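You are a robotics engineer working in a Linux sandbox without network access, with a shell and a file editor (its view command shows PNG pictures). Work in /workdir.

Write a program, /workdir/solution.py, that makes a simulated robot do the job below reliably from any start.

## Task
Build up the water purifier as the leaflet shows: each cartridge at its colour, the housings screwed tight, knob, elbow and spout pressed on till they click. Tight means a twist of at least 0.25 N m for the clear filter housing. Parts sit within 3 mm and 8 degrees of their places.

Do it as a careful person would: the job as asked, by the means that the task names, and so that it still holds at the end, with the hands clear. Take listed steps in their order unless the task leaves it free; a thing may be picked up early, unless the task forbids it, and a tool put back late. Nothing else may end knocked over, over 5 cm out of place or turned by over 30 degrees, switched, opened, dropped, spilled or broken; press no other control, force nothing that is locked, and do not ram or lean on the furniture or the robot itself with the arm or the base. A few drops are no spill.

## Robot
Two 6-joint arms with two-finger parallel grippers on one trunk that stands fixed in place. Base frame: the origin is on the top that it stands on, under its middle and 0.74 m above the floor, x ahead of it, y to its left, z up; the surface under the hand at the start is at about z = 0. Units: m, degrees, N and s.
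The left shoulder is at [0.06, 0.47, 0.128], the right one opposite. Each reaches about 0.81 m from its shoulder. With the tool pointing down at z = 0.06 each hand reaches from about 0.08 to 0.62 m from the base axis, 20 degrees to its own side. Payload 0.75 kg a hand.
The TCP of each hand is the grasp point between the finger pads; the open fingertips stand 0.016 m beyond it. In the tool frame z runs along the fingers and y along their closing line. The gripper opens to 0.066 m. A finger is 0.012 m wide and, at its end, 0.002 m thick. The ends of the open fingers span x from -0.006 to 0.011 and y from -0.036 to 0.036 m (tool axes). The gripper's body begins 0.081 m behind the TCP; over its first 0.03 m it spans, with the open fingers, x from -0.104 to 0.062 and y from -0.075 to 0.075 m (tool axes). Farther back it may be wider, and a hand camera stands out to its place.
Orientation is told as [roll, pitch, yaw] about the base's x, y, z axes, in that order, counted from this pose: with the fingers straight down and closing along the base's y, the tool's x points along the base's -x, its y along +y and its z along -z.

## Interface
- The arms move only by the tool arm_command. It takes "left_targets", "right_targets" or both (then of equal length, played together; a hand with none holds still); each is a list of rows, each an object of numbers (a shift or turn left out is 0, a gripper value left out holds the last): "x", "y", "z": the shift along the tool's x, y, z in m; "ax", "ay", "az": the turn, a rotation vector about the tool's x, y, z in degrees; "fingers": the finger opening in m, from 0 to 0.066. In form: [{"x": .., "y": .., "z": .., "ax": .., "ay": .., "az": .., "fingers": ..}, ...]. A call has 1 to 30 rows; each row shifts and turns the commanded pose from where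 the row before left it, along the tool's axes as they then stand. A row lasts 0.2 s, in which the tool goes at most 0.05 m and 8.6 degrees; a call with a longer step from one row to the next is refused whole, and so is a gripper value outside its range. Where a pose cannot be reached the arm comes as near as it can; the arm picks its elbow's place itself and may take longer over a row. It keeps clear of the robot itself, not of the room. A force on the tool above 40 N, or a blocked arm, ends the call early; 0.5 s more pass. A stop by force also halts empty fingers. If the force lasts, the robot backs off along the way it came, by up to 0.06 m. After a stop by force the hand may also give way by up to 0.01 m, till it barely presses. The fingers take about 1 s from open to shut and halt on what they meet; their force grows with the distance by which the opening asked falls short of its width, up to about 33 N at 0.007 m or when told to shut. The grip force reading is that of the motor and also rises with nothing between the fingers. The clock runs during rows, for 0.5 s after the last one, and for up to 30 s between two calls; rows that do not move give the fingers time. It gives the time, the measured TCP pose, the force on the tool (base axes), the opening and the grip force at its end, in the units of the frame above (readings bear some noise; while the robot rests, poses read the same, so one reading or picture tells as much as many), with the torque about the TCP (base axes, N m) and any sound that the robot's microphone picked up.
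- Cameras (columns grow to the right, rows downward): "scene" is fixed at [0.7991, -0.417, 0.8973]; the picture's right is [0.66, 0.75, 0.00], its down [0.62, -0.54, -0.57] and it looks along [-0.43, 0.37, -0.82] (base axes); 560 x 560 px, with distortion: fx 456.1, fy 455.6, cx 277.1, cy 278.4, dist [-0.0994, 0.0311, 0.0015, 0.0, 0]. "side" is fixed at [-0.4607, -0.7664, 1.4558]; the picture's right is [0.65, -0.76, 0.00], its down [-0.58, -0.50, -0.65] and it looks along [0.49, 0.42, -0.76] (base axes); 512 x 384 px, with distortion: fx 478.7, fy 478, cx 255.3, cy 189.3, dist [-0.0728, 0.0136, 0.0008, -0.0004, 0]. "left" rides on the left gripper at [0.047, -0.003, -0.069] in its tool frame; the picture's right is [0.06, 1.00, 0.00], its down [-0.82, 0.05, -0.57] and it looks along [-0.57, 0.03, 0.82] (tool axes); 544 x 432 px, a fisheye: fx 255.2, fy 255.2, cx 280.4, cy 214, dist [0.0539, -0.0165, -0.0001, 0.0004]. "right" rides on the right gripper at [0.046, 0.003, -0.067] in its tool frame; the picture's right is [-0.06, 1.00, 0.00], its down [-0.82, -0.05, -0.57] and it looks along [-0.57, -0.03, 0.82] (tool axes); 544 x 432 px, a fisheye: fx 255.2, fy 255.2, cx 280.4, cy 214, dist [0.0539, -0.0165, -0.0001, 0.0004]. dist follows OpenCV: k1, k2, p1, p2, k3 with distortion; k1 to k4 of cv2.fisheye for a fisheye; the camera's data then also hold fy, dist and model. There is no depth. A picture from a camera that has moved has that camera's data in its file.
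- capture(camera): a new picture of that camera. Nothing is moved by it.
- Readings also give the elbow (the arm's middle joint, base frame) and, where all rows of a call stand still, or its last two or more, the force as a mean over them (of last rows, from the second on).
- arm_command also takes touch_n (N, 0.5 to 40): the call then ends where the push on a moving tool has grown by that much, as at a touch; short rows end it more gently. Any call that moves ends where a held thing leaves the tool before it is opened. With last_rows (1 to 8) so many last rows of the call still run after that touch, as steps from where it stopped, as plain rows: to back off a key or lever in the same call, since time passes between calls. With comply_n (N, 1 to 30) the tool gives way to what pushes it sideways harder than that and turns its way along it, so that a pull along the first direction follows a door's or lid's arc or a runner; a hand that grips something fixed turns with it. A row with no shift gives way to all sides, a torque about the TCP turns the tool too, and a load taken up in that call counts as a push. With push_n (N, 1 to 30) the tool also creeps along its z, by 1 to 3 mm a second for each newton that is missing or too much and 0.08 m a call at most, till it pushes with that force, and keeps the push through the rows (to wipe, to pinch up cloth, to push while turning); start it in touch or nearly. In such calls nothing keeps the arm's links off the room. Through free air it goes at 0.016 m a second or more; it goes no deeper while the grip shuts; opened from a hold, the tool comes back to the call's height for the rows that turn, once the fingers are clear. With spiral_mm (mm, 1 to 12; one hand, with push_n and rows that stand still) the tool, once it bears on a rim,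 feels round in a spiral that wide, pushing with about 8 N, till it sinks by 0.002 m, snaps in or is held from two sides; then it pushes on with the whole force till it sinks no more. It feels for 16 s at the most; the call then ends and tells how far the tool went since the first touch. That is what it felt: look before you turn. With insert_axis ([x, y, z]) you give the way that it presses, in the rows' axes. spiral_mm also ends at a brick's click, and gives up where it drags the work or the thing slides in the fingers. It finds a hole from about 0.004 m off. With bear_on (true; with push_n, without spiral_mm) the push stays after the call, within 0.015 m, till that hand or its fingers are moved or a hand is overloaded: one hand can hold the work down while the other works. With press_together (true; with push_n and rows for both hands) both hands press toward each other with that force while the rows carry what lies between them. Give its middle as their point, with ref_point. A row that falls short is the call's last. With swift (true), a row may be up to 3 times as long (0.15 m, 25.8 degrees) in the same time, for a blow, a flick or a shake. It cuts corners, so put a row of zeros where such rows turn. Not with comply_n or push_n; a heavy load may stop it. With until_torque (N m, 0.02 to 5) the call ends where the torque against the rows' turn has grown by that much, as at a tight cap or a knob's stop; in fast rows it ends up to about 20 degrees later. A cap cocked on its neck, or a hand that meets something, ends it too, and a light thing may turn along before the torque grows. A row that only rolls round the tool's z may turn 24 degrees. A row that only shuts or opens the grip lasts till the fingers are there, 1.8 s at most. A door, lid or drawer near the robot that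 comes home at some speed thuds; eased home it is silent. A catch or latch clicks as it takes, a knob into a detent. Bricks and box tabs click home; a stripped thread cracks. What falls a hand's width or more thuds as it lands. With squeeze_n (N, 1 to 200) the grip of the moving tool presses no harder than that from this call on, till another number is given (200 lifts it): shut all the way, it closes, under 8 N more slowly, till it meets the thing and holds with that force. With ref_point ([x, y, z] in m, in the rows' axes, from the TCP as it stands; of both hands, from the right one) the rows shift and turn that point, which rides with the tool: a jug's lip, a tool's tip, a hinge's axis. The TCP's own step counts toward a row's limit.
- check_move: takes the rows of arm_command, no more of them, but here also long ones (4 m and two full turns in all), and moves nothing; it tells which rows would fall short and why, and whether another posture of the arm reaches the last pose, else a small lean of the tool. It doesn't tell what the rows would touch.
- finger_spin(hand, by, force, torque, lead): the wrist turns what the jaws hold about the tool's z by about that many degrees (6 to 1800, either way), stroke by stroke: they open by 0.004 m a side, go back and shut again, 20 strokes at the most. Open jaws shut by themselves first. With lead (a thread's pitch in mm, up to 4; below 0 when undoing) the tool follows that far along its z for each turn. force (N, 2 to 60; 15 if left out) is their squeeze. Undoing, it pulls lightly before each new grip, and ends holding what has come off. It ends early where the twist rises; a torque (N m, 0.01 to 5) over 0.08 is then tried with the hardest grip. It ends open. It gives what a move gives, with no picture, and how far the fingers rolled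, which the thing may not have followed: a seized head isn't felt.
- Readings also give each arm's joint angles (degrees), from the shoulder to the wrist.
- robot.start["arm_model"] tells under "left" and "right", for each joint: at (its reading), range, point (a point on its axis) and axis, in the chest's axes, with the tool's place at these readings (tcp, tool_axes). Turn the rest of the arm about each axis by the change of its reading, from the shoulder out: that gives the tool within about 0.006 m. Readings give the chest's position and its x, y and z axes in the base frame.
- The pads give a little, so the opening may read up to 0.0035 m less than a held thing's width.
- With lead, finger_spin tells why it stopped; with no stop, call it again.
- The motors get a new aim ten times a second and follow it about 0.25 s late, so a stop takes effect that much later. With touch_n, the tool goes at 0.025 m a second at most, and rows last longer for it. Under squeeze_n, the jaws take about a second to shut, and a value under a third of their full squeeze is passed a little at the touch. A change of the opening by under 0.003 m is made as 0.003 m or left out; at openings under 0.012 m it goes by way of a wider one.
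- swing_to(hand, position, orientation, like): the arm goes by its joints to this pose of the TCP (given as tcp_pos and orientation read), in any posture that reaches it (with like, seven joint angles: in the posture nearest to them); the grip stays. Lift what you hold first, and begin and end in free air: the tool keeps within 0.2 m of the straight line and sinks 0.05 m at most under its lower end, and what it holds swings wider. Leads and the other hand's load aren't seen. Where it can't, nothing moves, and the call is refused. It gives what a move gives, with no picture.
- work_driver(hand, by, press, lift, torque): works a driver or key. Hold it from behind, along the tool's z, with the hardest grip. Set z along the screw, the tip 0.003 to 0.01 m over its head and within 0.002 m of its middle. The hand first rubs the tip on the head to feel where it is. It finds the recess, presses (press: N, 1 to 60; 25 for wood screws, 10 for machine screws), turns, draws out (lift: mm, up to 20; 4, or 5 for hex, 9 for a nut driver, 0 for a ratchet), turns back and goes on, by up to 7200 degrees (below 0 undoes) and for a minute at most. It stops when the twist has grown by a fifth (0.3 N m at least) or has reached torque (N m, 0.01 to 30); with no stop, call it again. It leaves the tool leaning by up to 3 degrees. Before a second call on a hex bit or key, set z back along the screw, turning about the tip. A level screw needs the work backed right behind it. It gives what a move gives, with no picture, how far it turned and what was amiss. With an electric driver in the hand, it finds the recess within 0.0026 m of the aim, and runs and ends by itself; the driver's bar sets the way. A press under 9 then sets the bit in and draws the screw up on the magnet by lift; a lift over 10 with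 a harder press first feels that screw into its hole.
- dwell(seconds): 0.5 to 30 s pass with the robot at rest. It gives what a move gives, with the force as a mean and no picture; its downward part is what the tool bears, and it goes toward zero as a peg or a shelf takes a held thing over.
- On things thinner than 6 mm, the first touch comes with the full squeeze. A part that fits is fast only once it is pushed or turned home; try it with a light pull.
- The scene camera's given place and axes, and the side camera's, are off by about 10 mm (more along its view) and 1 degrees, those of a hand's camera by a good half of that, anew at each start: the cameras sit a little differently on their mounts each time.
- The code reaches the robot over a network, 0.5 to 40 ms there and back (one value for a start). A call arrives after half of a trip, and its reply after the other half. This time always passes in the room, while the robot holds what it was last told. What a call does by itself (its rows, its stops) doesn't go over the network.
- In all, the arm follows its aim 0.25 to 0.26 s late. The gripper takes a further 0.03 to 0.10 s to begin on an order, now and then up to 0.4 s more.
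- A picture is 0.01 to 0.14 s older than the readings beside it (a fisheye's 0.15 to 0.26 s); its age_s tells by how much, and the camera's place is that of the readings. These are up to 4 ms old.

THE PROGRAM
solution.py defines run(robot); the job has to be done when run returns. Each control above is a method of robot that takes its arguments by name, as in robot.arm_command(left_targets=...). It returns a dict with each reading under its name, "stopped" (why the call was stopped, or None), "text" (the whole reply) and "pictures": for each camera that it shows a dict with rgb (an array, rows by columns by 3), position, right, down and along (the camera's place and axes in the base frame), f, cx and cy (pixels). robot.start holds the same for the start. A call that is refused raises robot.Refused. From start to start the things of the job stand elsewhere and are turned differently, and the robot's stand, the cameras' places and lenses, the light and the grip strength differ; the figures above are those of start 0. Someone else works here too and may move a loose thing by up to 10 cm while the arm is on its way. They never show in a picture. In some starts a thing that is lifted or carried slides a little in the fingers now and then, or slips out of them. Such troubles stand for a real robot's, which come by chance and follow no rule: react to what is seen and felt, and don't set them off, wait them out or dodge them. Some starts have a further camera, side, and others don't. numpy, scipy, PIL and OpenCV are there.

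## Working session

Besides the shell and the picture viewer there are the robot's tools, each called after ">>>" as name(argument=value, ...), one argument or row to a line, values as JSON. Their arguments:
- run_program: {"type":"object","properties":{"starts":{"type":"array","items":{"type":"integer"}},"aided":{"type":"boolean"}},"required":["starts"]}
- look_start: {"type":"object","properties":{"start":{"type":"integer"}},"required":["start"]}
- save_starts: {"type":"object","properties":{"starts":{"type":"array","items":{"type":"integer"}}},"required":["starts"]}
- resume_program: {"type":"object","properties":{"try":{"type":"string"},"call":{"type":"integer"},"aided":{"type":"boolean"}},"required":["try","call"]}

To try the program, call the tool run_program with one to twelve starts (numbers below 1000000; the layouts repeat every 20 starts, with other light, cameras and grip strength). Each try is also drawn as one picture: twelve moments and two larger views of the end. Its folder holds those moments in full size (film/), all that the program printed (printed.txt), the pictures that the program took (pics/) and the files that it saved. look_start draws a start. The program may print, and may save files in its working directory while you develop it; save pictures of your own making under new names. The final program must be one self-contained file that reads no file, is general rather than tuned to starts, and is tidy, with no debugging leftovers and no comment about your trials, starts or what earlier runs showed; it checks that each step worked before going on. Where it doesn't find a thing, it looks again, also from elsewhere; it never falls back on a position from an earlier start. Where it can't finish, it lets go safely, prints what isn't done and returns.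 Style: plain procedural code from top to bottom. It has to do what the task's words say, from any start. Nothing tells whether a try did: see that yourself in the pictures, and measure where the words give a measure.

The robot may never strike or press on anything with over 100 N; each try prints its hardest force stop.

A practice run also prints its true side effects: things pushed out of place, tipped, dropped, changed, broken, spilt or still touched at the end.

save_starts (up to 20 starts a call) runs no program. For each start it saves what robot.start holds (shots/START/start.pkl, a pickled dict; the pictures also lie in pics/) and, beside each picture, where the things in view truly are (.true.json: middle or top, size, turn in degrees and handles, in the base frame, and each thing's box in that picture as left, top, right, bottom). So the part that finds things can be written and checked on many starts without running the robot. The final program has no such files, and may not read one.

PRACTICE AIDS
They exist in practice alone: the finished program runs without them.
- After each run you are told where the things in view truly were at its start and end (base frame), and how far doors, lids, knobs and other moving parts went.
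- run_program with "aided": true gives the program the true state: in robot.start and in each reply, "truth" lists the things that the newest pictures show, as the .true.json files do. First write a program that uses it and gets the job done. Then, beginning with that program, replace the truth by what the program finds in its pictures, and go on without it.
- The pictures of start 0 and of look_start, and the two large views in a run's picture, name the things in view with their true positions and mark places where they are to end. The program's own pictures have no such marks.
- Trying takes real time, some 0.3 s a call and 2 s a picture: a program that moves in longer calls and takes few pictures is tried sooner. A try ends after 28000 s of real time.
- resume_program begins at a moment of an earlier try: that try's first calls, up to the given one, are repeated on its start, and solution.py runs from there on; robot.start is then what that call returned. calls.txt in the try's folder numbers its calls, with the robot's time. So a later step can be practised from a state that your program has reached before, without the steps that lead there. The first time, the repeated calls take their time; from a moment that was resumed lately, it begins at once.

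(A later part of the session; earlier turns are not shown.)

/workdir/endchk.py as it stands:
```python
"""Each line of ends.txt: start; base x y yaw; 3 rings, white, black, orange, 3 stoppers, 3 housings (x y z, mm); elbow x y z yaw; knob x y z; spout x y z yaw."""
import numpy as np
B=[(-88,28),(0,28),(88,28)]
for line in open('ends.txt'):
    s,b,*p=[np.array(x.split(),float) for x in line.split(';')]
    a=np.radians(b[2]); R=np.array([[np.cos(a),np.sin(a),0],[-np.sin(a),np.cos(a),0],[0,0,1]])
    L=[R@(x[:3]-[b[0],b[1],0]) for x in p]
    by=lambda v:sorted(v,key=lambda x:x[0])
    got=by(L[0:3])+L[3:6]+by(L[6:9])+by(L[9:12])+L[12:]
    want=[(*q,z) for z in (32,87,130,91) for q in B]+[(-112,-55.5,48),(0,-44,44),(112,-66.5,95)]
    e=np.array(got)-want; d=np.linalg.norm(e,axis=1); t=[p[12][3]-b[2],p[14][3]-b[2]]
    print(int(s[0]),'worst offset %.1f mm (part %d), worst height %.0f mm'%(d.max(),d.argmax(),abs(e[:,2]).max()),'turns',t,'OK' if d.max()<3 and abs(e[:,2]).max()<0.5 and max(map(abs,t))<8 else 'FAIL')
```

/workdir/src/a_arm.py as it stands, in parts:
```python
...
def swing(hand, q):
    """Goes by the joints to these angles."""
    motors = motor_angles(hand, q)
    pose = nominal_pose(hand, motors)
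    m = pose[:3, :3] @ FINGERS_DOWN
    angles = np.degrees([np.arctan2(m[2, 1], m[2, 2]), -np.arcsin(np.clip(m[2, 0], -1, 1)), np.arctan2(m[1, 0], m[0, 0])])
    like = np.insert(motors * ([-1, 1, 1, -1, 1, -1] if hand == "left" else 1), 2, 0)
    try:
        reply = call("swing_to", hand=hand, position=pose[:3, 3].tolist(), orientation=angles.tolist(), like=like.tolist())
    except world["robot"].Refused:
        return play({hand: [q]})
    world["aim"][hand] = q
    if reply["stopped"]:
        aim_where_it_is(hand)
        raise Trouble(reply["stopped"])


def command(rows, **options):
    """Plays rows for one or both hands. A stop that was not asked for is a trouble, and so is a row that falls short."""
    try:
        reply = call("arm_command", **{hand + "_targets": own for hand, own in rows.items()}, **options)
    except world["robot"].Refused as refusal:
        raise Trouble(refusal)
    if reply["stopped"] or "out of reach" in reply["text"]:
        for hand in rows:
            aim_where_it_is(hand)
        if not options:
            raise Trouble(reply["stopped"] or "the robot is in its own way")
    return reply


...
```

View /workdir/runs/057_start147/film.png

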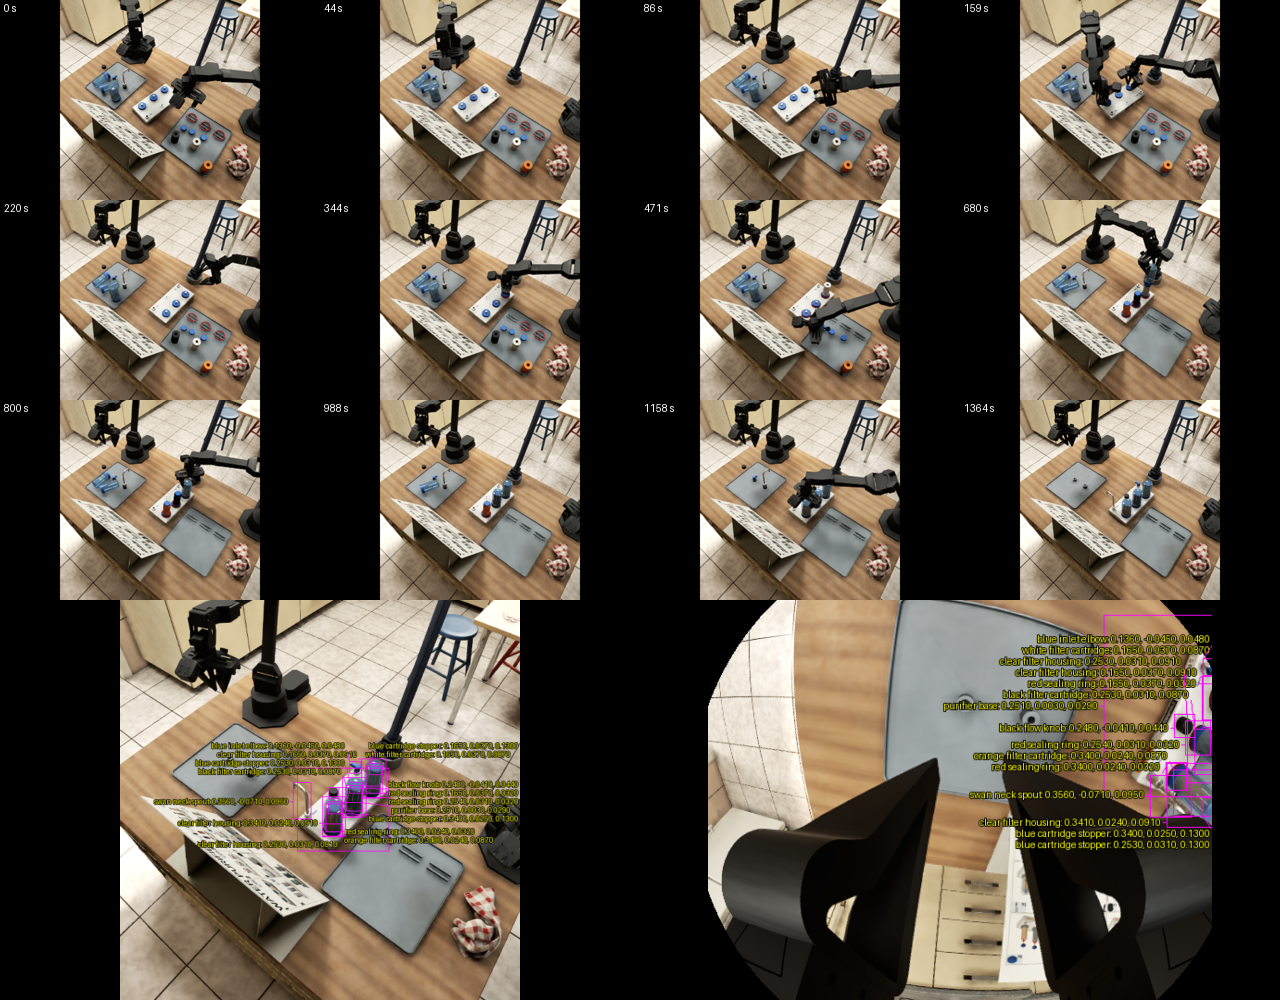

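>>> run_program(
  starts=[150,151,152,153,154],
)

```text
start 150: the program ran to its end; ended at 1358 s after 1149 calls; force stops 0; side effects: none; picture: runs/058_start150/film.png
truly, at the start (base frame, m): purifier base middle [0.353, 0.085, 0.029], turned -86.0 degrees; red sealing ring middle [0.26, 0.473, 0.013], turned -90.0 degrees; white filter cartridge middle [0.463, 0.402, 0.047], turned -89.0 degrees; blue cartridge stopper middle [0.344, 0.459, 0.013], turned -130.0 degrees; red sealing ring middle [0.26, 0.385, 0.013], turned -90.0 degrees; black filter cartridge middle [0.426, 0.271, 0.047], turned -139.0 degrees; blue cartridge stopper middle [0.411, 0.347, 0.013], turned 10.0 degrees; red sealing ring middle [0.26, 0.297, 0.013], turned -90.0 degrees; orange filter cartridge middle [0.471, 0.473, 0.047], turned 117.0 degrees; blue cartridge stopper middle [0.47, 0.046, 0.009], turned -23.0 degrees; clear filter housing middle [0.43, -0.137, 0.061], turned -90.0 degrees; clear filter housing middle [0.43, -0.225, 0.061], turned -90.0 degrees; clear filter housing middle [0.43, -0.313, 0.061], turned -90.0 degrees; blue inlet elbow middle [0.354, -0.222, 0.012], turned 49.0 degrees; black flow knob middle [0.278, -0.26, 0.014], turned 39.0 degrees; swan neck spout middle [0.309, -0.155, 0.076], turned -90.0 degrees
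truly, at the end (base frame, m): purifier base middle [0.252, 0.007, 0.029], turned -4.0 degrees; red sealing ring middle [0.343, 0.028, 0.032], turned 115.0 degrees; white filter cartridge middle [0.166, 0.04, 0.087], turned -93.0 degrees; blue cartridge stopper middle [0.342, 0.028, 0.13], turned 180.0 degrees; red sealing ring middle [0.254, 0.034, 0.032], turned -51.0 degrees; black filter cartridge middle [0.254, 0.034, 0.087], turned -143.0 degrees; blue cartridge stopper middle [0.166, 0.041, 0.13], turned -85.0 degrees; red sealing ring middle [0.167, 0.041, 0.032], turned -64.0 degrees; orange filter cartridge middle [0.342, 0.028, 0.087], turned 68.0 degrees; blue cartridge stopper middle [0.254, 0.035, 0.13], turned 123.0 degrees; clear filter housing middle [0.254, 0.034, 0.091], turned -83.0 degrees; clear filter housing middle [0.342, 0.028, 0.091], turned -54.0 degrees; clear filter housing middle [0.167, 0.041, 0.091], turned -54.0 degrees; blue inlet elbow middle [0.137, -0.041, 0.048], turned -4.0 degrees; black flow knob middle [0.249, -0.037, 0.044], turned -10.0 degrees; swan neck spout middle [0.358, -0.068, 0.095], turned -7.0 degrees
stopper 3: it is no longer where it was seen
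The purifier is built up.

start 151: the program ran to its end; ended at 1467 s after 1238 calls; force stops 0; side effects: none; picture: runs/058_start151/film.png
truly, at the start (base frame, m): purifier base middle [0.334, 0.031, 0.029], turned 58.0 degrees; red sealing ring middle [0.26, 0.423, 0.013], turned -90.0 degrees; white filter cartridge middle [0.402, 0.336, 0.047], turned 125.0 degrees; blue cartridge stopper middle [0.411, 0.419, 0.013], turned 112.0 degrees; red sealing ring middle [0.26, 0.335, 0.013], turned -90.0 degrees; black filter cartridge middle [0.441, 0.228, 0.047], turned 44.0 degrees; blue cartridge stopper middle [0.34, 0.303, 0.013], turned 106.0 degrees; red sealing ring middle [0.26, 0.247, 0.013], turned -90.0 degrees; orange filter cartridge middle [0.467, 0.425, 0.047], turned -180.0 degrees; blue cartridge stopper middle [0.379, 0.224, 0.013], turned 91.0 degrees; clear filter housing middle [0.38, -0.197, 0.032], turned -139.0 degrees; clear filter housing middle [0.43, -0.275, 0.061], turned -90.0 degrees; clear filter housing middle [0.378, -0.348, 0.032], turned 161.0 degrees; blue inlet elbow middle [0.356, -0.267, 0.012], turned -89.0 degrees; black flow knob middle [0.247, -0.292, 0.014], turned -174.0 degrees; swan neck spout middle [0.309, -0.205, 0.076], turned -90.0 degrees
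truly, at the end (base frame, m): purifier base middle [0.257, 0.004, 0.029], turned -3.0 degrees; red sealing ring middle [0.345, 0.026, 0.032], turned -48.0 degrees; white filter cartridge middle [0.171, 0.038, 0.087], turned 62.0 degrees; blue cartridge stopper middle [0.171, 0.038, 0.13], turned 19.0 degrees; red sealing ring middle [0.258, 0.032, 0.032], turned -60.0 degrees; black filter cartridge middle [0.258, 0.033, 0.087], turned 86.0 degrees; blue cartridge stopper middle [0.346, 0.026, 0.13], turned 117.0 degrees; red sealing ring middle [0.17, 0.037, 0.032], turned -60.0 degrees; orange filter cartridge middle [0.346, 0.027, 0.087], turned 132.0 degrees; blue cartridge stopper middle [0.258, 0.033, 0.13], turned 118.0 degrees; clear filter housing middle [0.346, 0.027, 0.091], turned -113.0 degrees; clear filter housing middle [0.258, 0.032, 0.091], turned -99.0 degrees; clear filter housing middle [0.17, 0.038, 0.091], turned -145.0 degrees; blue inlet elbow middle [0.141, -0.045, 0.048], turned -6.0 degrees; black flow knob middle [0.254, -0.04, 0.044], turned -178.0 degrees; swan neck spout middle [0.363, -0.069, 0.095], turned -6.0 degrees
The purifier is built up.

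start 152: the program ran to its end; ended at 1399 s after 1161 calls; force stops 0; side effects: none; picture: runs/058_start152/film.png
truly, at the start (base frame, m): purifier base middle [0.327, 0.057, 0.029], turned 160.0 degrees; red sealing ring middle [0.26, 0.423, 0.013], turned -90.0 degrees; white filter cartridge middle [0.472, 0.342, 0.047], turned -15.0 degrees; blue cartridge stopper middle [0.345, 0.423, 0.013], turned -90.0 degrees; red sealing ring middle [0.26, 0.335, 0.013], turned -90.0 degrees; black filter cartridge middle [0.466, 0.234, 0.047], turned 172.0 degrees; blue cartridge stopper middle [0.335, 0.376, 0.013], turned 12.0 degrees; red sealing ring middle [0.26, 0.247, 0.013], turned -90.0 degrees; orange filter cartridge middle [0.47, 0.412, 0.047], turned 24.0 degrees; blue cartridge stopper middle [0.341, 0.234, 0.013], turned 13.0 degrees; clear filter housing middle [0.43, -0.187, 0.061], turned -90.0 degrees; clear filter housing middle [0.435, -0.263, 0.032], turned -160.0 degrees; clear filter housing middle [0.416, -0.377, 0.032], turned 163.0 degrees; blue inlet elbow middle [0.351, -0.288, 0.012], turned 172.0 degrees; black flow knob middle [0.247, -0.315, 0.014], turned -2.0 degrees; swan neck spout middle [0.309, -0.205, 0.076], turned -90.0 degrees
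truly, at the end (base frame, m): purifier base middle [0.251, -0.001, 0.029], turned -5.0 degrees; red sealing ring middle [0.34, 0.019, 0.032], turned -49.0 degrees; white filter cartridge middle [0.166, 0.034, 0.087], turned -5.0 degrees; blue cartridge stopper middle [0.341, 0.02, 0.13], turned -168.0 degrees; red sealing ring middle [0.253, 0.026, 0.032], turned -55.0 degrees; black filter cartridge middle [0.253, 0.026, 0.087], turned 152.0 degrees; blue cartridge stopper middle [0.253, 0.027, 0.13], turned 53.0 degrees; red sealing ring middle [0.165, 0.034, 0.032], turned -65.0 degrees; orange filter cartridge middle [0.341, 0.02, 0.087], turned -7.0 degrees; blue cartridge stopper middle [0.166, 0.034, 0.13], turned -22.0 degrees; clear filter housing middle [0.166, 0.034, 0.091], turned -44.0 degrees; clear filter housing middle [0.341, 0.019, 0.091], turned -84.0 degrees; clear filter housing middle [0.253, 0.027, 0.091], turned -85.0 degrees; blue inlet elbow middle [0.135, -0.047, 0.048], turned -4.0 degrees; black flow knob middle [0.247, -0.045, 0.044], turned -157.0 degrees; swan neck spout middle [0.357, -0.077, 0.095], turned -5.0 degrees
The purifier is built up.

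start 153: the program ran to its end; ended at 1335 s after 1187 calls; force stops 0; side effects: none; picture: runs/058_start153/film.png
truly, at the start (base frame, m): purifier base middle [0.38, -0.048, 0.029], turned -20.0 degrees; red sealing ring middle [0.31, 0.373, 0.013], turned -90.0 degrees; white filter cartridge middle [0.52, 0.265, 0.047], turned 149.0 degrees; blue cartridge stopper middle [0.442, 0.359, 0.013], turned 1.0 degrees; red sealing ring middle [0.31, 0.285, 0.013], turned -90.0 degrees; black filter cartridge middle [0.48, 0.197, 0.047], turned -90.0 degrees; blue cartridge stopper middle [0.38, 0.324, 0.013], turned 114.0 degrees; red sealing ring middle [0.31, 0.197, 0.013], turned -90.0 degrees; orange filter cartridge middle [0.506, 0.384, 0.047], turned 20.0 degrees; blue cartridge stopper middle [0.426, 0.187, 0.013], turned 42.0 degrees; clear filter housing middle [0.455, -0.241, 0.032], turned 19.0 degrees; clear filter housing middle [0.48, -0.325, 0.061], turned -90.0 degrees; clear filter housing middle [0.389, -0.524, 0.028], turned -31.0 degrees; blue inlet elbow middle [0.373, -0.35, 0.022], turned -90.0 degrees; black flow knob middle [0.298, -0.386, 0.014], turned 26.0 degrees; swan neck spout middle [0.359, -0.255, 0.076], turned -90.0 degrees
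truly, at the end (base frame, m): purifier base middle [0.249, -0.003, 0.029], turned -7.0 degrees; red sealing ring middle [0.339, 0.015, 0.032], turned -53.0 degrees; white filter cartridge middle [0.165, 0.035, 0.087], turned 26.0 degrees; blue cartridge stopper middle [0.165, 0.035, 0.13], turned -111.0 degrees; red sealing ring middle [0.164, 0.035, 0.032], turned -68.0 degrees; black filter cartridge middle [0.252, 0.025, 0.087], turned -81.0 degrees; blue cartridge stopper middle [0.339, 0.015, 0.13], turned 123.0 degrees; red sealing ring middle [0.252, 0.025, 0.032], turned -67.0 degrees; orange filter cartridge middle [0.339, 0.015, 0.087], turned -15.0 degrees; blue cartridge stopper middle [0.251, 0.026, 0.13], turned 50.0 degrees; clear filter housing middle [0.34, 0.015, 0.091], turned -71.0 degrees; clear filter housing middle [0.165, 0.035, 0.091], turned -25.0 degrees; clear filter housing middle [0.252, 0.025, 0.091], turned -86.0 degrees; blue inlet elbow middle [0.131, -0.045, 0.048], turned -6.0 degrees; black flow knob middle [0.244, -0.047, 0.044], turned 19.0 degrees; swan neck spout middle [0.353, -0.082, 0.095], turned -5.0 degrees
knob: it is no longer where it was seen
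The purifier is built up.

start 154: the program ran to its end; ended at 1413 s after 1262 calls; force stops 0; side effects: none; picture: runs/058_start154/film.png
truly, at the start (base frame, m): purifier base middle [0.404, 0.072, 0.029], turned -88.0 degrees; red sealing ring middle [0.31, 0.473, 0.013], turned -90.0 degrees; white filter cartridge middle [0.521, 0.393, 0.047], turned -152.0 degrees; blue cartridge stopper middle [0.434, 0.329, 0.013], turned 49.0 degrees; red sealing ring middle [0.31, 0.385, 0.013], turned -90.0 degrees; black filter cartridge middle [0.457, 0.269, 0.047], turned 83.0 degrees; blue cartridge stopper middle [0.387, 0.44, 0.013], turned 71.0 degrees; red sealing ring middle [0.31, 0.297, 0.013], turned -90.0 degrees; orange filter cartridge middle [0.504, 0.48, 0.047], turned -121.0 degrees; blue cartridge stopper middle [0.514, 0.07, 0.009], turned -95.0 degrees; clear filter housing middle [0.48, -0.137, 0.061], turned -90.0 degrees; clear filter housing middle [0.457, -0.213, 0.032], turned -172.0 degrees; clear filter housing middle [0.48, -0.313, 0.061], turned -90.0 degrees; blue inlet elbow middle [0.386, -0.294, 0.012], turned 157.0 degrees; black flow knob middle [0.17, -0.384, 0.01], turned 55.0 degrees; swan neck spout middle [0.359, -0.155, 0.076], turned -90.0 degrees
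truly, at the end (base frame, m): purifier base middle [0.244, 0.002, 0.029], turned -4.0 degrees; red sealing ring middle [0.335, 0.024, 0.032], turned 110.0 degrees; white filter cartridge middle [0.159, 0.036, 0.087], turned 127.0 degrees; blue cartridge stopper middle [0.159, 0.036, 0.13], turned -60.0 degrees; red sealing ring middle [0.245, 0.03, 0.032], turned -64.0 degrees; black filter cartridge middle [0.246, 0.03, 0.087], turned 63.0 degrees; blue cartridge stopper middle [0.245, 0.03, 0.13], turned -33.0 degrees; red sealing ring middle [0.158, 0.036, 0.032], turned -66.0 degrees; orange filter cartridge middle [0.334, 0.024, 0.087], turned -173.0 degrees; blue cartridge stopper middle [0.335, 0.023, 0.13], turned -115.0 degrees; clear filter housing middle [0.158, 0.036, 0.091], turned -55.0 degrees; clear filter housing middle [0.334, 0.024, 0.091], turned -69.0 degrees; clear filter housing middle [0.246, 0.03, 0.091], turned -23.0 degrees; blue inlet elbow middle [0.128, -0.046, 0.048], turned -5.0 degrees; black flow knob middle [0.241, -0.042, 0.044], turned -29.0 degrees; swan neck spout middle [0.352, -0.072, 0.095], turned -2.0 degrees
knob: it does not go into its place
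The purifier is built up.
```

```bash
cd /workdir && awk '$2>960 && $2<1080' runs/057_start147/calls.txt | awk '{printf "%s:%s:%s ", $1,$2,$4} END {print ""}' | sed 's/arm_command/c/g; s/swing_to/sw/g' | fold -w 220; ls runs/057_start147/pics | grep png | tail -40 | tr '\n' ' '
```

```text
830:960.9:dwell 831:960.9:capture 832:961.7:sw 833:963.4:sw 834:964.8:sw 835:965.8:sw 836:966.8:dwell 837:966.9:capture 838:969.3:sw 839:970.3:dwell 840:970.3:capture 841:974.0:c 842:975.0:sw 843:976.9:sw 844:978.7:sw 84
5:979.8:sw 846:980.8:dwell 847:980.8:capture 848:981.5:c 849:983.5:c 850:984.2:c 851:985.5:c 852:986.5:sw 853:988.4:sw 854:990.2:sw 855:991.2:dwell 856:991.3:capture 857:993.0:sw 858:994.4:sw 859:995.4:sw 860:996.4:dwell
 861:996.4:capture 862:998.8:sw 863:999.9:dwell 864:999.9:capture 865:1003.1:c 866:1005.9:sw 867:1006.9:dwell 868:1006.9:capture 869:1007.6:c 870:1009.4:c 871:1010.8:c 872:1011.9:c 873:1013.2:sw 874:1014.5:sw 875:1015.8:
sw 876:1016.8:dwell 877:1016.8:capture 878:1018.0:c 879:1018.7:c 880:1020.0:c 881:1020.8:c 882:1021.7:c 883:1023.2:c 884:1024.5:sw 885:1025.5:dwell 886:1025.5:capture 887:1028.0:sw 888:1029.0:dwell 889:1029.0:capture 890
:1030.5:c 891:1031.5:sw 892:1033.4:sw 893:1034.4:sw 894:1035.4:dwell 895:1035.4:capture 896:1036.4:c 897:1038.1:c 898:1039.7:c 899:1040.9:c 900:1042.0:sw 901:1044.2:sw 902:1045.8:sw 903:1046.6:sw 904:1047.6:dwell 905:104
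7.7:capture 906:1049.1:c 907:1049.9:c 908:1050.6:c 909:1051.3:c 910:1052.0:c 911:1053.1:dwell 912:1053.1:capture 913:1054.0:c 914:1054.7:c 915:1055.4:c 916:1056.2:c 917:1056.9:c 918:1057.6:c 919:1058.3:c 920:1059.0:c 921
:1059.8:c 922:1060.5:c 923:1061.3:c 924:1062.0:c 925:1063.9:c 926:1064.7:c 927:1065.6:c 928:1067.1:c 929:1067.8:c 930:1069.2:c 931:1070.7:c 932:1071.4:sw 933:1073.2:sw 934:1073.9:c 935:1076.5:sw 936:1077.3:sw 937:1078.3:
dwell 938:1078.4:capture 939:1079.1:c 
590_left.png 594_left.png 605_left.png 612_left.png 634_left.png 640_left.png 643_left.png 647_left.png 657_left.png 662_left.png 686_left.png 691_right.png 694_right.png 698_right.png 708_right.png 715_right.png 738_left.png 783_left.png 789_right.png 792_right.png 796_right.png 807_right.png 814_right.png 821_right.png 844_left.png 886_left.png 892_right.png 895_right.png 902_right.png 912_left.png 917_right.png 920_right.png 924_right.png 933_right.png 942_right.png 945_right.png 951_right.png 962_right.png 969_right.png 995_left.png 
```

>>> run_program(
  starts=[155,156,157,158,159],
)

```text
start 155: the program ran to its end; ended at 1450 s after 1227 calls; force stops 0; side effects: none; picture: runs/059_start155/film.png
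truly, at the start (base frame, m): purifier base middle [0.32, 0.005, 0.029], turned -165.0 degrees; red sealing ring middle [0.26, 0.373, 0.013], turned -90.0 degrees; white filter cartridge middle [0.419, 0.259, 0.047], turned -96.0 degrees; blue cartridge stopper middle [0.374, 0.391, 0.013], turned 126.0 degrees; red sealing ring middle [0.26, 0.285, 0.013], turned -90.0 degrees; black filter cartridge middle [0.43, 0.197, 0.047], turned -90.0 degrees; blue cartridge stopper middle [0.36, 0.301, 0.013], turned -135.0 degrees; red sealing ring middle [0.26, 0.197, 0.013], turned -90.0 degrees; orange filter cartridge middle [0.433, 0.397, 0.047], turned 162.0 degrees; blue cartridge stopper middle [0.345, 0.197, 0.013], turned -90.0 degrees; clear filter housing middle [0.397, -0.236, 0.032], turned -29.0 degrees; clear filter housing middle [0.43, -0.325, 0.061], turned -90.0 degrees; clear filter housing middle [0.43, -0.413, 0.061], turned -90.0 degrees; blue inlet elbow middle [0.346, -0.303, 0.012], turned -149.0 degrees; black flow knob middle [0.295, -0.403, 0.014], turned 158.0 degrees; swan neck spout middle [0.309, -0.255, 0.076], turned -90.0 degrees
truly, at the end (base frame, m): purifier base middle [0.254, 0.002, 0.029], turned -6.0 degrees; red sealing ring middle [0.344, 0.02, 0.032], turned -51.0 degrees; white filter cartridge middle [0.169, 0.038, 0.087], turned -101.0 degrees; blue cartridge stopper middle [0.257, 0.03, 0.13], turned 77.0 degrees; red sealing ring middle [0.256, 0.029, 0.032], turned -72.0 degrees; black filter cartridge middle [0.257, 0.029, 0.087], turned -80.0 degrees; blue cartridge stopper middle [0.169, 0.039, 0.13], turned -141.0 degrees; red sealing ring middle [0.169, 0.039, 0.032], turned -66.0 degrees; orange filter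 cartridge middle [0.344, 0.02, 0.087], turned 126.0 degrees; blue cartridge stopper middle [0.344, 0.02, 0.13], turned -51.0 degrees; clear filter housing middle [0.345, 0.02, 0.091], turned -45.0 degrees; clear filter housing middle [0.257, 0.03, 0.091], turned -26.0 degrees; clear filter housing middle [0.17, 0.039, 0.091], turned -56.0 degrees; blue inlet elbow middle [0.137, -0.042, 0.048], turned -4.0 degrees; black flow knob middle [0.249, -0.042, 0.044], turned 62.0 degrees; swan neck spout middle [0.359, -0.076, 0.095], turned -5.0 degrees
moving the base: stopped in row 3 (right hand): the held thing left the tool; the commanded pose is now the measured one
The purifier is built up.

start 156: the program ran to its end; ended at 1335 s after 1124 calls; force stops 0; side effects: none; picture: runs/059_start156/film.png
truly, at the start (base frame, m): purifier base middle [0.332, -0.089, 0.029], turned 157.0 degrees; red sealing ring middle [0.26, 0.323, 0.013], turned -90.0 degrees; white filter cartridge middle [0.445, 0.26, 0.047], turned 174.0 degrees; blue cartridge stopper middle [0.335, 0.359, 0.013], turned 29.0 degrees; red sealing ring middle [0.26, 0.235, 0.013], turned -90.0 degrees; black filter cartridge middle [0.451, 0.068, 0.043], turned -31.0 degrees; blue cartridge stopper middle [0.323, 0.237, 0.013], turned 166.0 degrees; red sealing ring middle [0.26, 0.147, 0.013], turned -90.0 degrees; orange filter cartridge middle [0.426, 0.337, 0.047], turned -176.0 degrees; blue cartridge stopper middle [0.342, 0.129, 0.013], turned 33.0 degrees; clear filter housing middle [0.405, -0.276, 0.061], turned -85.0 degrees; clear filter housing middle [0.412, -0.363, 0.061], turned -85.0 degrees; clear filter housing middle [0.406, -0.463, 0.032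], turned -16.0 degrees; blue inlet elbow middle [0.34, -0.404, 0.012], turned 109.0 degrees; black flow knob middle [0.235, -0.441, 0.014], turned -69.0 degrees; swan neck spout middle [0.286, -0.304, 0.076], turned -85.0 degrees
truly, at the end (base frame, m): purifier base middle [0.242, -0.001, 0.029], turned -4.0 degrees; red sealing ring middle [0.331, 0.02, 0.032], turned -46.0 degrees; white filter cartridge middle [0.156, 0.033, 0.087], turned 140.0 degrees; blue cartridge stopper middle [0.244, 0.026, 0.13], turned -18.0 degrees; red sealing ring middle [0.155, 0.033, 0.032], turned -67.0 degrees; black filter cartridge middle [0.244, 0.026, 0.087], turned 71.0 degrees; blue cartridge stopper middle [0.156, 0.033, 0.13], turned 42.0 degrees; red sealing ring middle [0.243, 0.026, 0.032], turned -62.0 degrees; orange filter cartridge middle [0.331, 0.02, 0.087], turned 150.0 degrees; blue cartridge stopper middle [0.331, 0.021, 0.13], turned -75.0 degrees; clear filter housing middle [0.244, 0.026, 0.091], turned -34.0 degrees; clear filter housing middle [0.156, 0.033, 0.091], turned -78.0 degrees; clear filter housing middle [0.332, 0.02, 0.091], turned -69.0 degrees; blue inlet elbow middle [0.126, -0.049, 0.048], turned -3.0 degrees; black flow knob middle [0.239, -0.045, 0.044], turned -48.0 degrees; swan neck spout middle [0.348, -0.076, 0.095], turned -5.0 degrees
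knob: it is no longer where it was seen
The purifier is built up.

start 157: the program ran to its end; ended at 1392 s after 1164 calls; force stops 0; side effects: none; picture: runs/059_start157/film.png
truly, at the start (base frame, m): purifier base middle [0.301, 0.052, 0.029], turned 21.0 degrees; red sealing ring middle [0.26, 0.423, 0.013], turned -90.0 degrees; white filter cartridge middle [0.448, 0.355, 0.047], turned 57.0 degrees; blue cartridge stopper middle [0.345, 0.423, 0.013], turned -90.0 degrees; red sealing ring middle [0.26, 0.335, 0.013], turned -90.0 degrees; black filter cartridge middle [0.46, 0.229, 0.047], turned -33.0 degrees; blue cartridge stopper middle [0.391, 0.294, 0.013], turned 100.0 degrees; red sealing ring middle [0.26, 0.247, 0.013], turned -90.0 degrees; orange filter cartridge middle [0.399, 0.442, 0.047], turned -14.0 degrees; blue cartridge stopper middle [0.397, 0.217, 0.013], turned 136.0 degrees; clear filter housing middle [0.408, -0.176, 0.032], turned 171.0 degrees; clear filter housing middle [0.43, -0.275, 0.061], turned -90.0 degrees; clear filter housing middle [0.433, -0.369, 0.032], turned -26.0 degrees; blue inlet elbow middle [0.353, -0.326, 0.012], turned -140.0 degrees; black flow knob middle [0.298, -0.338, 0.014], turned 106.0 degrees; swan neck spout middle [0.309, -0.205, 0.076], turned -90.0 degrees
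truly, at the end (base frame, m): purifier base middle [0.248, 0.0, 0.029], turned -5.0 degrees; red sealing ring middle [0.337, 0.02, 0.032], turned -66.0 degrees; white filter cartridge middle [0.163, 0.036, 0.087], turned -8.0 degrees; blue cartridge stopper middle [0.251, 0.028, 0.13], turned -139.0 degrees; red sealing ring middle [0.162, 0.036, 0.032], turned -64.0 degrees; black filter cartridge middle [0.251, 0.028, 0.087], turned 68.0 degrees; blue cartridge stopper middle [0.338, 0.021, 0.13], turned 81.0 degrees; red sealing ring middle [0.25, 0.028, 0.032], turned -64.0 degrees; orange filter cartridge middle [0.338, 0.021, 0.087], turned -65.0 degrees; blue cartridge stopper middle [0.162, 0.037, 0.13], turned 161.0 degrees; clear filter housing middle [0.338, 0.021, 0.091], turned -93.0 degrees; clear filter housing middle [0.163, 0.036, 0.091], turned -54.0 degrees; clear filter housing middle [0.25, 0.028, 0.091], turned -85.0 degrees; blue inlet elbow middle [0.131, -0.045, 0.048], turned -5.0 degrees; black flow knob middle [0.244, -0.043, 0.044], turned 86.0 degrees; swan neck spout middle [0.353, -0.075, 0.095], turned -7.0 degrees
sealing ring 3: stopped in row 3 (left hand): the held thing left the tool; the commanded pose is now the measured one
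stopper 1: it is no longer where it was seen
elbow: it is no longer where it was seen
The purifier is built up.

start 158: the program ran to its end; ended at 1389 s after 1129 calls; force stops 0; side effects: none; picture: runs/059_start158/film.png
truly, at the start (base frame, m): purifier base middle [0.337, 0.069, 0.029], turned 5.0 degrees; red sealing ring middle [0.26, 0.423, 0.013], turned -90.0 degrees; white filter cartridge middle [0.402, 0.351, 0.047], turned 28.0 degrees; blue cartridge stopper middle [0.374, 0.442, 0.013], turned -146.0 degrees; red sealing ring middle [0.26, 0.335, 0.013], turned -90.0 degrees; black filter cartridge middle [0.43, 0.247, 0.047], turned -90.0 degrees; blue cartridge stopper middle [0.336, 0.345, 0.013], turned 17.0 degrees; red sealing ring middle [0.26, 0.247, 0.013], turned -90.0 degrees; orange filter cartridge middle [0.461, 0.439, 0.047], turned 156.0 degrees; blue cartridge stopper middle [0.327, 0.236, 0.013], turned -36.0 degrees; clear filter housing middle [0.416, -0.166, 0.032], turned -6.0 degrees; clear filter housing middle [0.415, -0.274, 0.032], turned 8.0 degrees; clear filter housing middle [0.417, -0.364, 0.032], turned -3.0 degrees; blue inlet elbow middle [0.337, -0.263, 0.012], turned 96.0 degrees; black flow knob middle [0.277, -0.386, 0.014], turned 66.0 degrees; swan neck spout middle [0.309, -0.205, 0.076], turned -90.0 degrees
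truly, at the end (base frame, m): purifier base middle [0.253, 0.003, 0.029], turned -6.0 degrees; red sealing ring middle [0.343, 0.022, 0.032], turned -51.0 degrees; white filter cartridge middle [0.169, 0.04, 0.087], turned -38.0 degrees; blue cartridge stopper middle [0.168, 0.04, 0.13], turned 148.0 degrees; red sealing ring middle [0.255, 0.031, 0.032], turned -65.0 degrees; black filter cartridge middle [0.256, 0.031, 0.087], turned -81.0 degrees; blue cartridge stopper middle [0.256, 0.031, 0.13], turned -50.0 degrees; red sealing ring middle [0.168, 0.04, 0.032], turned -68.0 degrees; orange filter cartridge middle [0.344, 0.022, 0.087], turned 105.0 degrees; blue cartridge stopper middle [0.343, 0.023, 0.13], turned 2.0 degrees; clear filter housing middle [0.344, 0.022, 0.091], turned 156.0 degrees; clear filter housing middle [0.256, 0.031, 0.091], turned -40.0 degrees; clear filter housing middle [0.169, 0.04, 0.091], turned -85.0 degrees; blue inlet elbow middle [0.136, -0.041, 0.048], turned -7.0 degrees; black flow knob middle [0.249, -0.04, 0.044], turned -76.0 degrees; swan neck spout middle [0.357, -0.074, 0.095], turned -7.0 degrees
moving the base: stopped in row 1 (left hand): the held thing left the tool; the commanded pose is now the measured one
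The purifier is built up.

start 159: the program ran to its end; ended at 1483 s after 1229 calls; force stops 0; side effects: none; picture: runs/059_start159/film.png
truly, at the start (base frame, m): purifier base middle [0.321, -0.088, 0.029], turned 169.0 degrees; red sealing ring middle [0.26, 0.323, 0.013], turned -90.0 degrees; white filter cartridge middle [0.462, 0.201, 0.047], turned -108.0 degrees; blue cartridge stopper middle [0.502, 0.366, 0.009], turned -67.0 degrees; red sealing ring middle [0.26, 0.235, 0.013], turned -90.0 degrees; black filter cartridge middle [0.408, 0.142, 0.047], turned -2.0 degrees; blue cartridge stopper middle [0.394, 0.198, 0.013], turned -147.0 degrees; red sealing ring middle [0.26, 0.147, 0.013], turned -90.0 degrees; orange filter cartridge middle [0.445, 0.325, 0.047], turned -99.0 degrees; blue cartridge stopper middle [0.353, 0.14, 0.013], turned -138.0 degrees; clear filter housing middle [0.386, -0.293, 0.032], turned -124.0 degrees; clear filter housing middle [0.43, -0.375, 0.061], turned -90.0 degrees; clear filter housing middle [0.414, -0.45, 0.032], turned -161.0 degrees; blue inlet elbow middle [0.328, -0.42, 0.012], turned 4.0 degrees; black flow knob middle [0.23, -0.462, 0.014], turned -54.0 degrees; swan neck spout middle [0.309, -0.305, 0.076], turned -90.0 degrees
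truly, at the end (base frame, m): purifier base middle [0.258, 0.0, 0.029], turned -6.0 degrees; red sealing ring middle [0.348, 0.019, 0.032], turned -56.0 degrees; white filter cartridge middle [0.173, 0.036, 0.087], turned 155.0 degrees; blue cartridge stopper middle [0.173, 0.036, 0.13], turned -163.0 degrees; red sealing ring middle [0.26, 0.027, 0.032], turned -66.0 degrees; black filter cartridge middle [0.26, 0.027, 0.087], turned -8.0 degrees; blue cartridge stopper middle [0.26, 0.028, 0.13], turned 103.0 degrees; red sealing ring middle [0.172, 0.036, 0.032], turned -66.0 degrees; orange filter cartridge middle [0.348, 0.018, 0.087], turned -134.0 degrees; blue cartridge stopper middle [0.348, 0.019, 0.13], turned 142.0 degrees; clear filter housing middle [0.348, 0.019, 0.091], turned -105.0 degrees; clear filter housing middle [0.261, 0.027, 0.091], turned -41.0 degrees; clear filter housing middle [0.173, 0.036, 0.091], turned -120.0 degrees; blue inlet elbow middle [0.141, -0.045, 0.048], turned -4.0 degrees; black flow knob middle [0.254, -0.044, 0.044], turned -105.0 degrees; swan neck spout middle [0.362, -0.078, 0.095], turned -8.0 degrees
The purifier is built up.
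```

```bash
cd /workdir && cat >> ends.txt <<'EOF'
150;252 7 -4;343 28 32;254 34 32;167 41 32;166 40 87;254 34 87;342 28 87;342 28 130;166 41 130;254 35 130;254 34 91;342 28 91;167 41 91;137 -41 48 -4;249 -37 44;358 -68 95 -7
151;257 4 -3;345 26 32;258 32 32;170 37 32;171 38 87;258 33 87;346 27 87;171 38 130;346 26 130;258 33 130;346 27 91;258 32 91;170 38 91;141 -45 48 -6;254 -40 44;363 -69 95 -6
152;251 -1 -5;340 19 32;253 26 32;165 34 32;166 34 87;253 26 87;341 20 87;341 20 130;253 27 130;166 34 130;166 34 91;341 19 91;253 27 91;135 -47 48 -4;247 -45 44;357 -77 95 -5
153;249 -3 -7;339 15 32;164 35 32;252 25 32;165 35 87;252 25 87;339 15 87;165 35 130;339 15 130;251 26 130;340 15 91;165 35 91;252 25 91;131 -45 48 -6;244 -47 44;353 -82 95 -5
154;244 2 -4;335 24 32;245 30 32;158 36 32;159 36 87;246 30 87;334 24 87;159 36 130;245 30 130;335 23 130;158 36 91;334 24 91;246 30 91;128 -46 48 -5;241 -42 44;352 -72 95 -2
EOF
python3 endchk.py | tail -5; ls runs/057_start147/pics | grep png | sort -n | tail -52 | tr '\n' ' '
```

```text
150 worst offset 1.5 mm (part 2), worst height 0 mm turns [np.float64(0.0), np.float64(-3.0)] OK
151 worst offset 2.5 mm (part 14), worst height 0 mm turns [np.float64(-3.0), np.float64(-3.0)] OK
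152 worst offset 1.1 mm (part 2), worst height 0 mm turns [np.float64(1.0), np.float64(0.0)] OK
153 worst offset 1.9 mm (part 7), worst height 0 mm turns [np.float64(1.0), np.float64(2.0)] OK
154 worst offset 1.5 mm (part 8), worst height 0 mm turns [np.float64(-1.0), np.float64(2.0)] OK
708_right.png 715_right.png 738_left.png 783_left.png 789_right.png 792_right.png 796_right.png 807_right.png 814_right.png 821_right.png 844_left.png 886_left.png 892_right.png 895_right.png 902_right.png 912_left.png 917_right.png 920_right.png 924_right.png 933_right.png 942_right.png 945_right.png 951_right.png 962_right.png 969_right.png 995_left.png 1042_left.png 1048_right.png 1051_right.png 1055_right.png 1064_right.png 1069_right.png 1085_right.png 1099_right.png 1104_right.png 1107_right.png 1111_right.png 1120_right.png 1125_right.png 1136_right.png 1140_right.png 1149_right.png 1154_right.png 1168_right.png 1173_right.png 1176_right.png 1180_right.png 1189_right.png 1193_right.png 1205_right.png 1209_right.png 1230_right.png 
```

```bash
cd /workdir && grep -q '^155;' ends.txt || cat >> ends.txt <<'EOF'
155;254 2 -6;344 20 32;256 29 32;169 39 32;169 38 87;257 29 87;344 20 87;257 30 130;169 39 130;344 20 130;345 20 91;257 30 91;170 39 91;137 -42 48 -4;249 -42 44;359 -76 95 -5
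156;242 -1 -4;331 20 32;155 33 32;243 26 32;156 33 87;244 26 87;331 20 87;244 26 130;156 33 130;331 21 130;244 26 91;156 33 91;332 20 91;126 -49 48 -3;239 -45 44;348 -76 95 -5
157;248 0 -5;337 20 32;162 36 32;250 28 32;163 36 87;251 28 87;338 21 87;251 28 130;338 21 130;162 37 130;338 21 91;163 36 91;250 28 91;131 -45 48 -5;244 -43 44;353 -75 95 -7
158;253 3 -6;343 22 32;255 31 32;168 40 32;169 40 87;256 31 87;344 22 87;168 40 130;256 31 130;343 23 130;344 22 91;256 31 91;169 40 91;136 -41 48 -7;249 -40 44;357 -74 95 -7
159;258 0 -6;348 19 32;260 27 32;172 36 32;173 36 87;260 27 87;348 18 87;173 36 130;260 28 130;348 19 130;348 19 91;261 27 91;173 36 91;141 -45 48 -4;254 -44 44;362 -78 95 -8
EOF
python3 endchk.py | sed 's/np.float64//g'
for r in runs/05[6789]_*; do cmp -s solution.py $r/solution.py || echo "differs $r"; done
grep -H -v "is built up" runs/05[6789]_*/printed.txt | cut -c6-150
python3 - <<'EOF'
import cv2,glob,numpy as np
ims=[]
for r in sorted(glob.glob('runs/05[6789]_*')):
    im=cv2.resize(cv2.imread(sorted(glob.glob(r+'/film/*.png'))[-1]),(380,380),interpolation=cv2.INTER_AREA)
    cv2.putText(im,r[-3:],(4,20),0,0.7,(0,255,255),2); ims.append(im)
cv2.imwrite('ends_sheet.png',np.vstack([np.hstack(ims[k:k+5]) for k in range(0,20,5)]))
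EOF
```

```text
140 worst offset 1.8 mm (part 14), worst height 0 mm turns [(1.0), (2.0)] OK
141 worst offset 1.0 mm (part 1), worst height 0 mm turns [(1.0), (-1.0)] OK
142 worst offset 2.0 mm (part 8), worst height 0 mm turns [(0.0), (2.0)] OK
143 worst offset 1.5 mm (part 2), worst height 0 mm turns [(0.0), (-2.0)] OK
144 worst offset 1.9 mm (part 2), worst height 0 mm turns [(-1.0), (-2.0)] OK
145 worst offset 2.4 mm (part 14), worst height 0 mm turns [(3.0), (-5.0)] OK
146 worst offset 2.0 mm (part 7), worst height 0 mm turns [(1.0), (-1.0)] OK
147 worst offset 2.1 mm (part 14), worst height 0 mm turns [(3.0), (-4.0)] OK
148 worst offset 1.7 mm (part 3), worst height 0 mm turns [(0.0), (0.0)] OK
149 worst offset 1.2 mm (part 8), worst height 0 mm turns [(3.0), (0.0)] OK
150 worst offset 1.5 mm (part 2), worst height 0 mm turns [(0.0), (-3.0)] OK
151 worst offset 2.5 mm (part 14), worst height 0 mm turns [(-3.0), (-3.0)] OK
152 worst offset 1.1 mm (part 2), worst height 0 mm turns [(1.0), (0.0)] OK
153 worst offset 1.9 mm (part 7), worst height 0 mm turns [(1.0), (2.0)] OK
154 worst offset 1.5 mm (part 8), worst height 0 mm turns [(-1.0), (2.0)] OK
155 worst offset 1.3 mm (part 1), worst height 0 mm turns [(2.0), (1.0)] OK
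156 worst offset 1.4 mm (part 14), worst height 0 mm turns [(1.0), (-1.0)] OK
157 worst offset 1.6 mm (part 6), worst height 0 mm turns [(0.0), (-2.0)] OK
158 worst offset 1.4 mm (part 8), worst height 0 mm turns [(-1.0), (-1.0)] OK
159 worst offset 1.8 mm (part 0), worst height 0 mm turns [(2.0), (-2.0)] OK
056_start140/printed.txt:housing 3: stopped in row 3 (right hand): the held thing left the tool; the commanded pose is now the measured one
056_start142/printed.txt:knob: it is no longer where it was seen
057_start146/printed.txt:moving the base: stopped in row 4 (left hand): the held thing left the tool; the commanded pose is now the measured one
057_start147/printed.txt:housing 3: stopped in row 6 (right hand): the arm was blocked (hand on something outside); the commanded pose is now the
057_start148/printed.txt:sealing ring 3: it is not between the fingers as it should be
057_start148/printed.txt:elbow: it is no longer where it was seen
057_start149/printed.txt:moving the base: stopped in row 3 (left hand): the held thing left the tool; the commanded pose is now the measured one
058_start150/printed.txt:stopper 3: it is no longer where it was seen
058_start153/printed.txt:knob: it is no longer where it was seen
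058_start154/printed.txt:knob: it does not go into its place
059_start155/printed.txt:moving the base: stopped in row 3 (right hand): the held thing left the tool; the commanded pose is now the measured one
059_start156/printed.txt:knob: it is no longer where it was seen
059_start157/printed.txt:sealing ring 3: stopped in row 3 (left hand): the held thing left the tool; the commanded pose is now the measured one
059_start157/printed.txt:stopper 1: it is no longer where it was seen
059_start157/printed.txt:elbow: it is no longer where it was seen
059_start158/printed.txt:moving the base: stopped in row 1 (left hand): the held thing left the tool; the commanded pose is now the measured one
```

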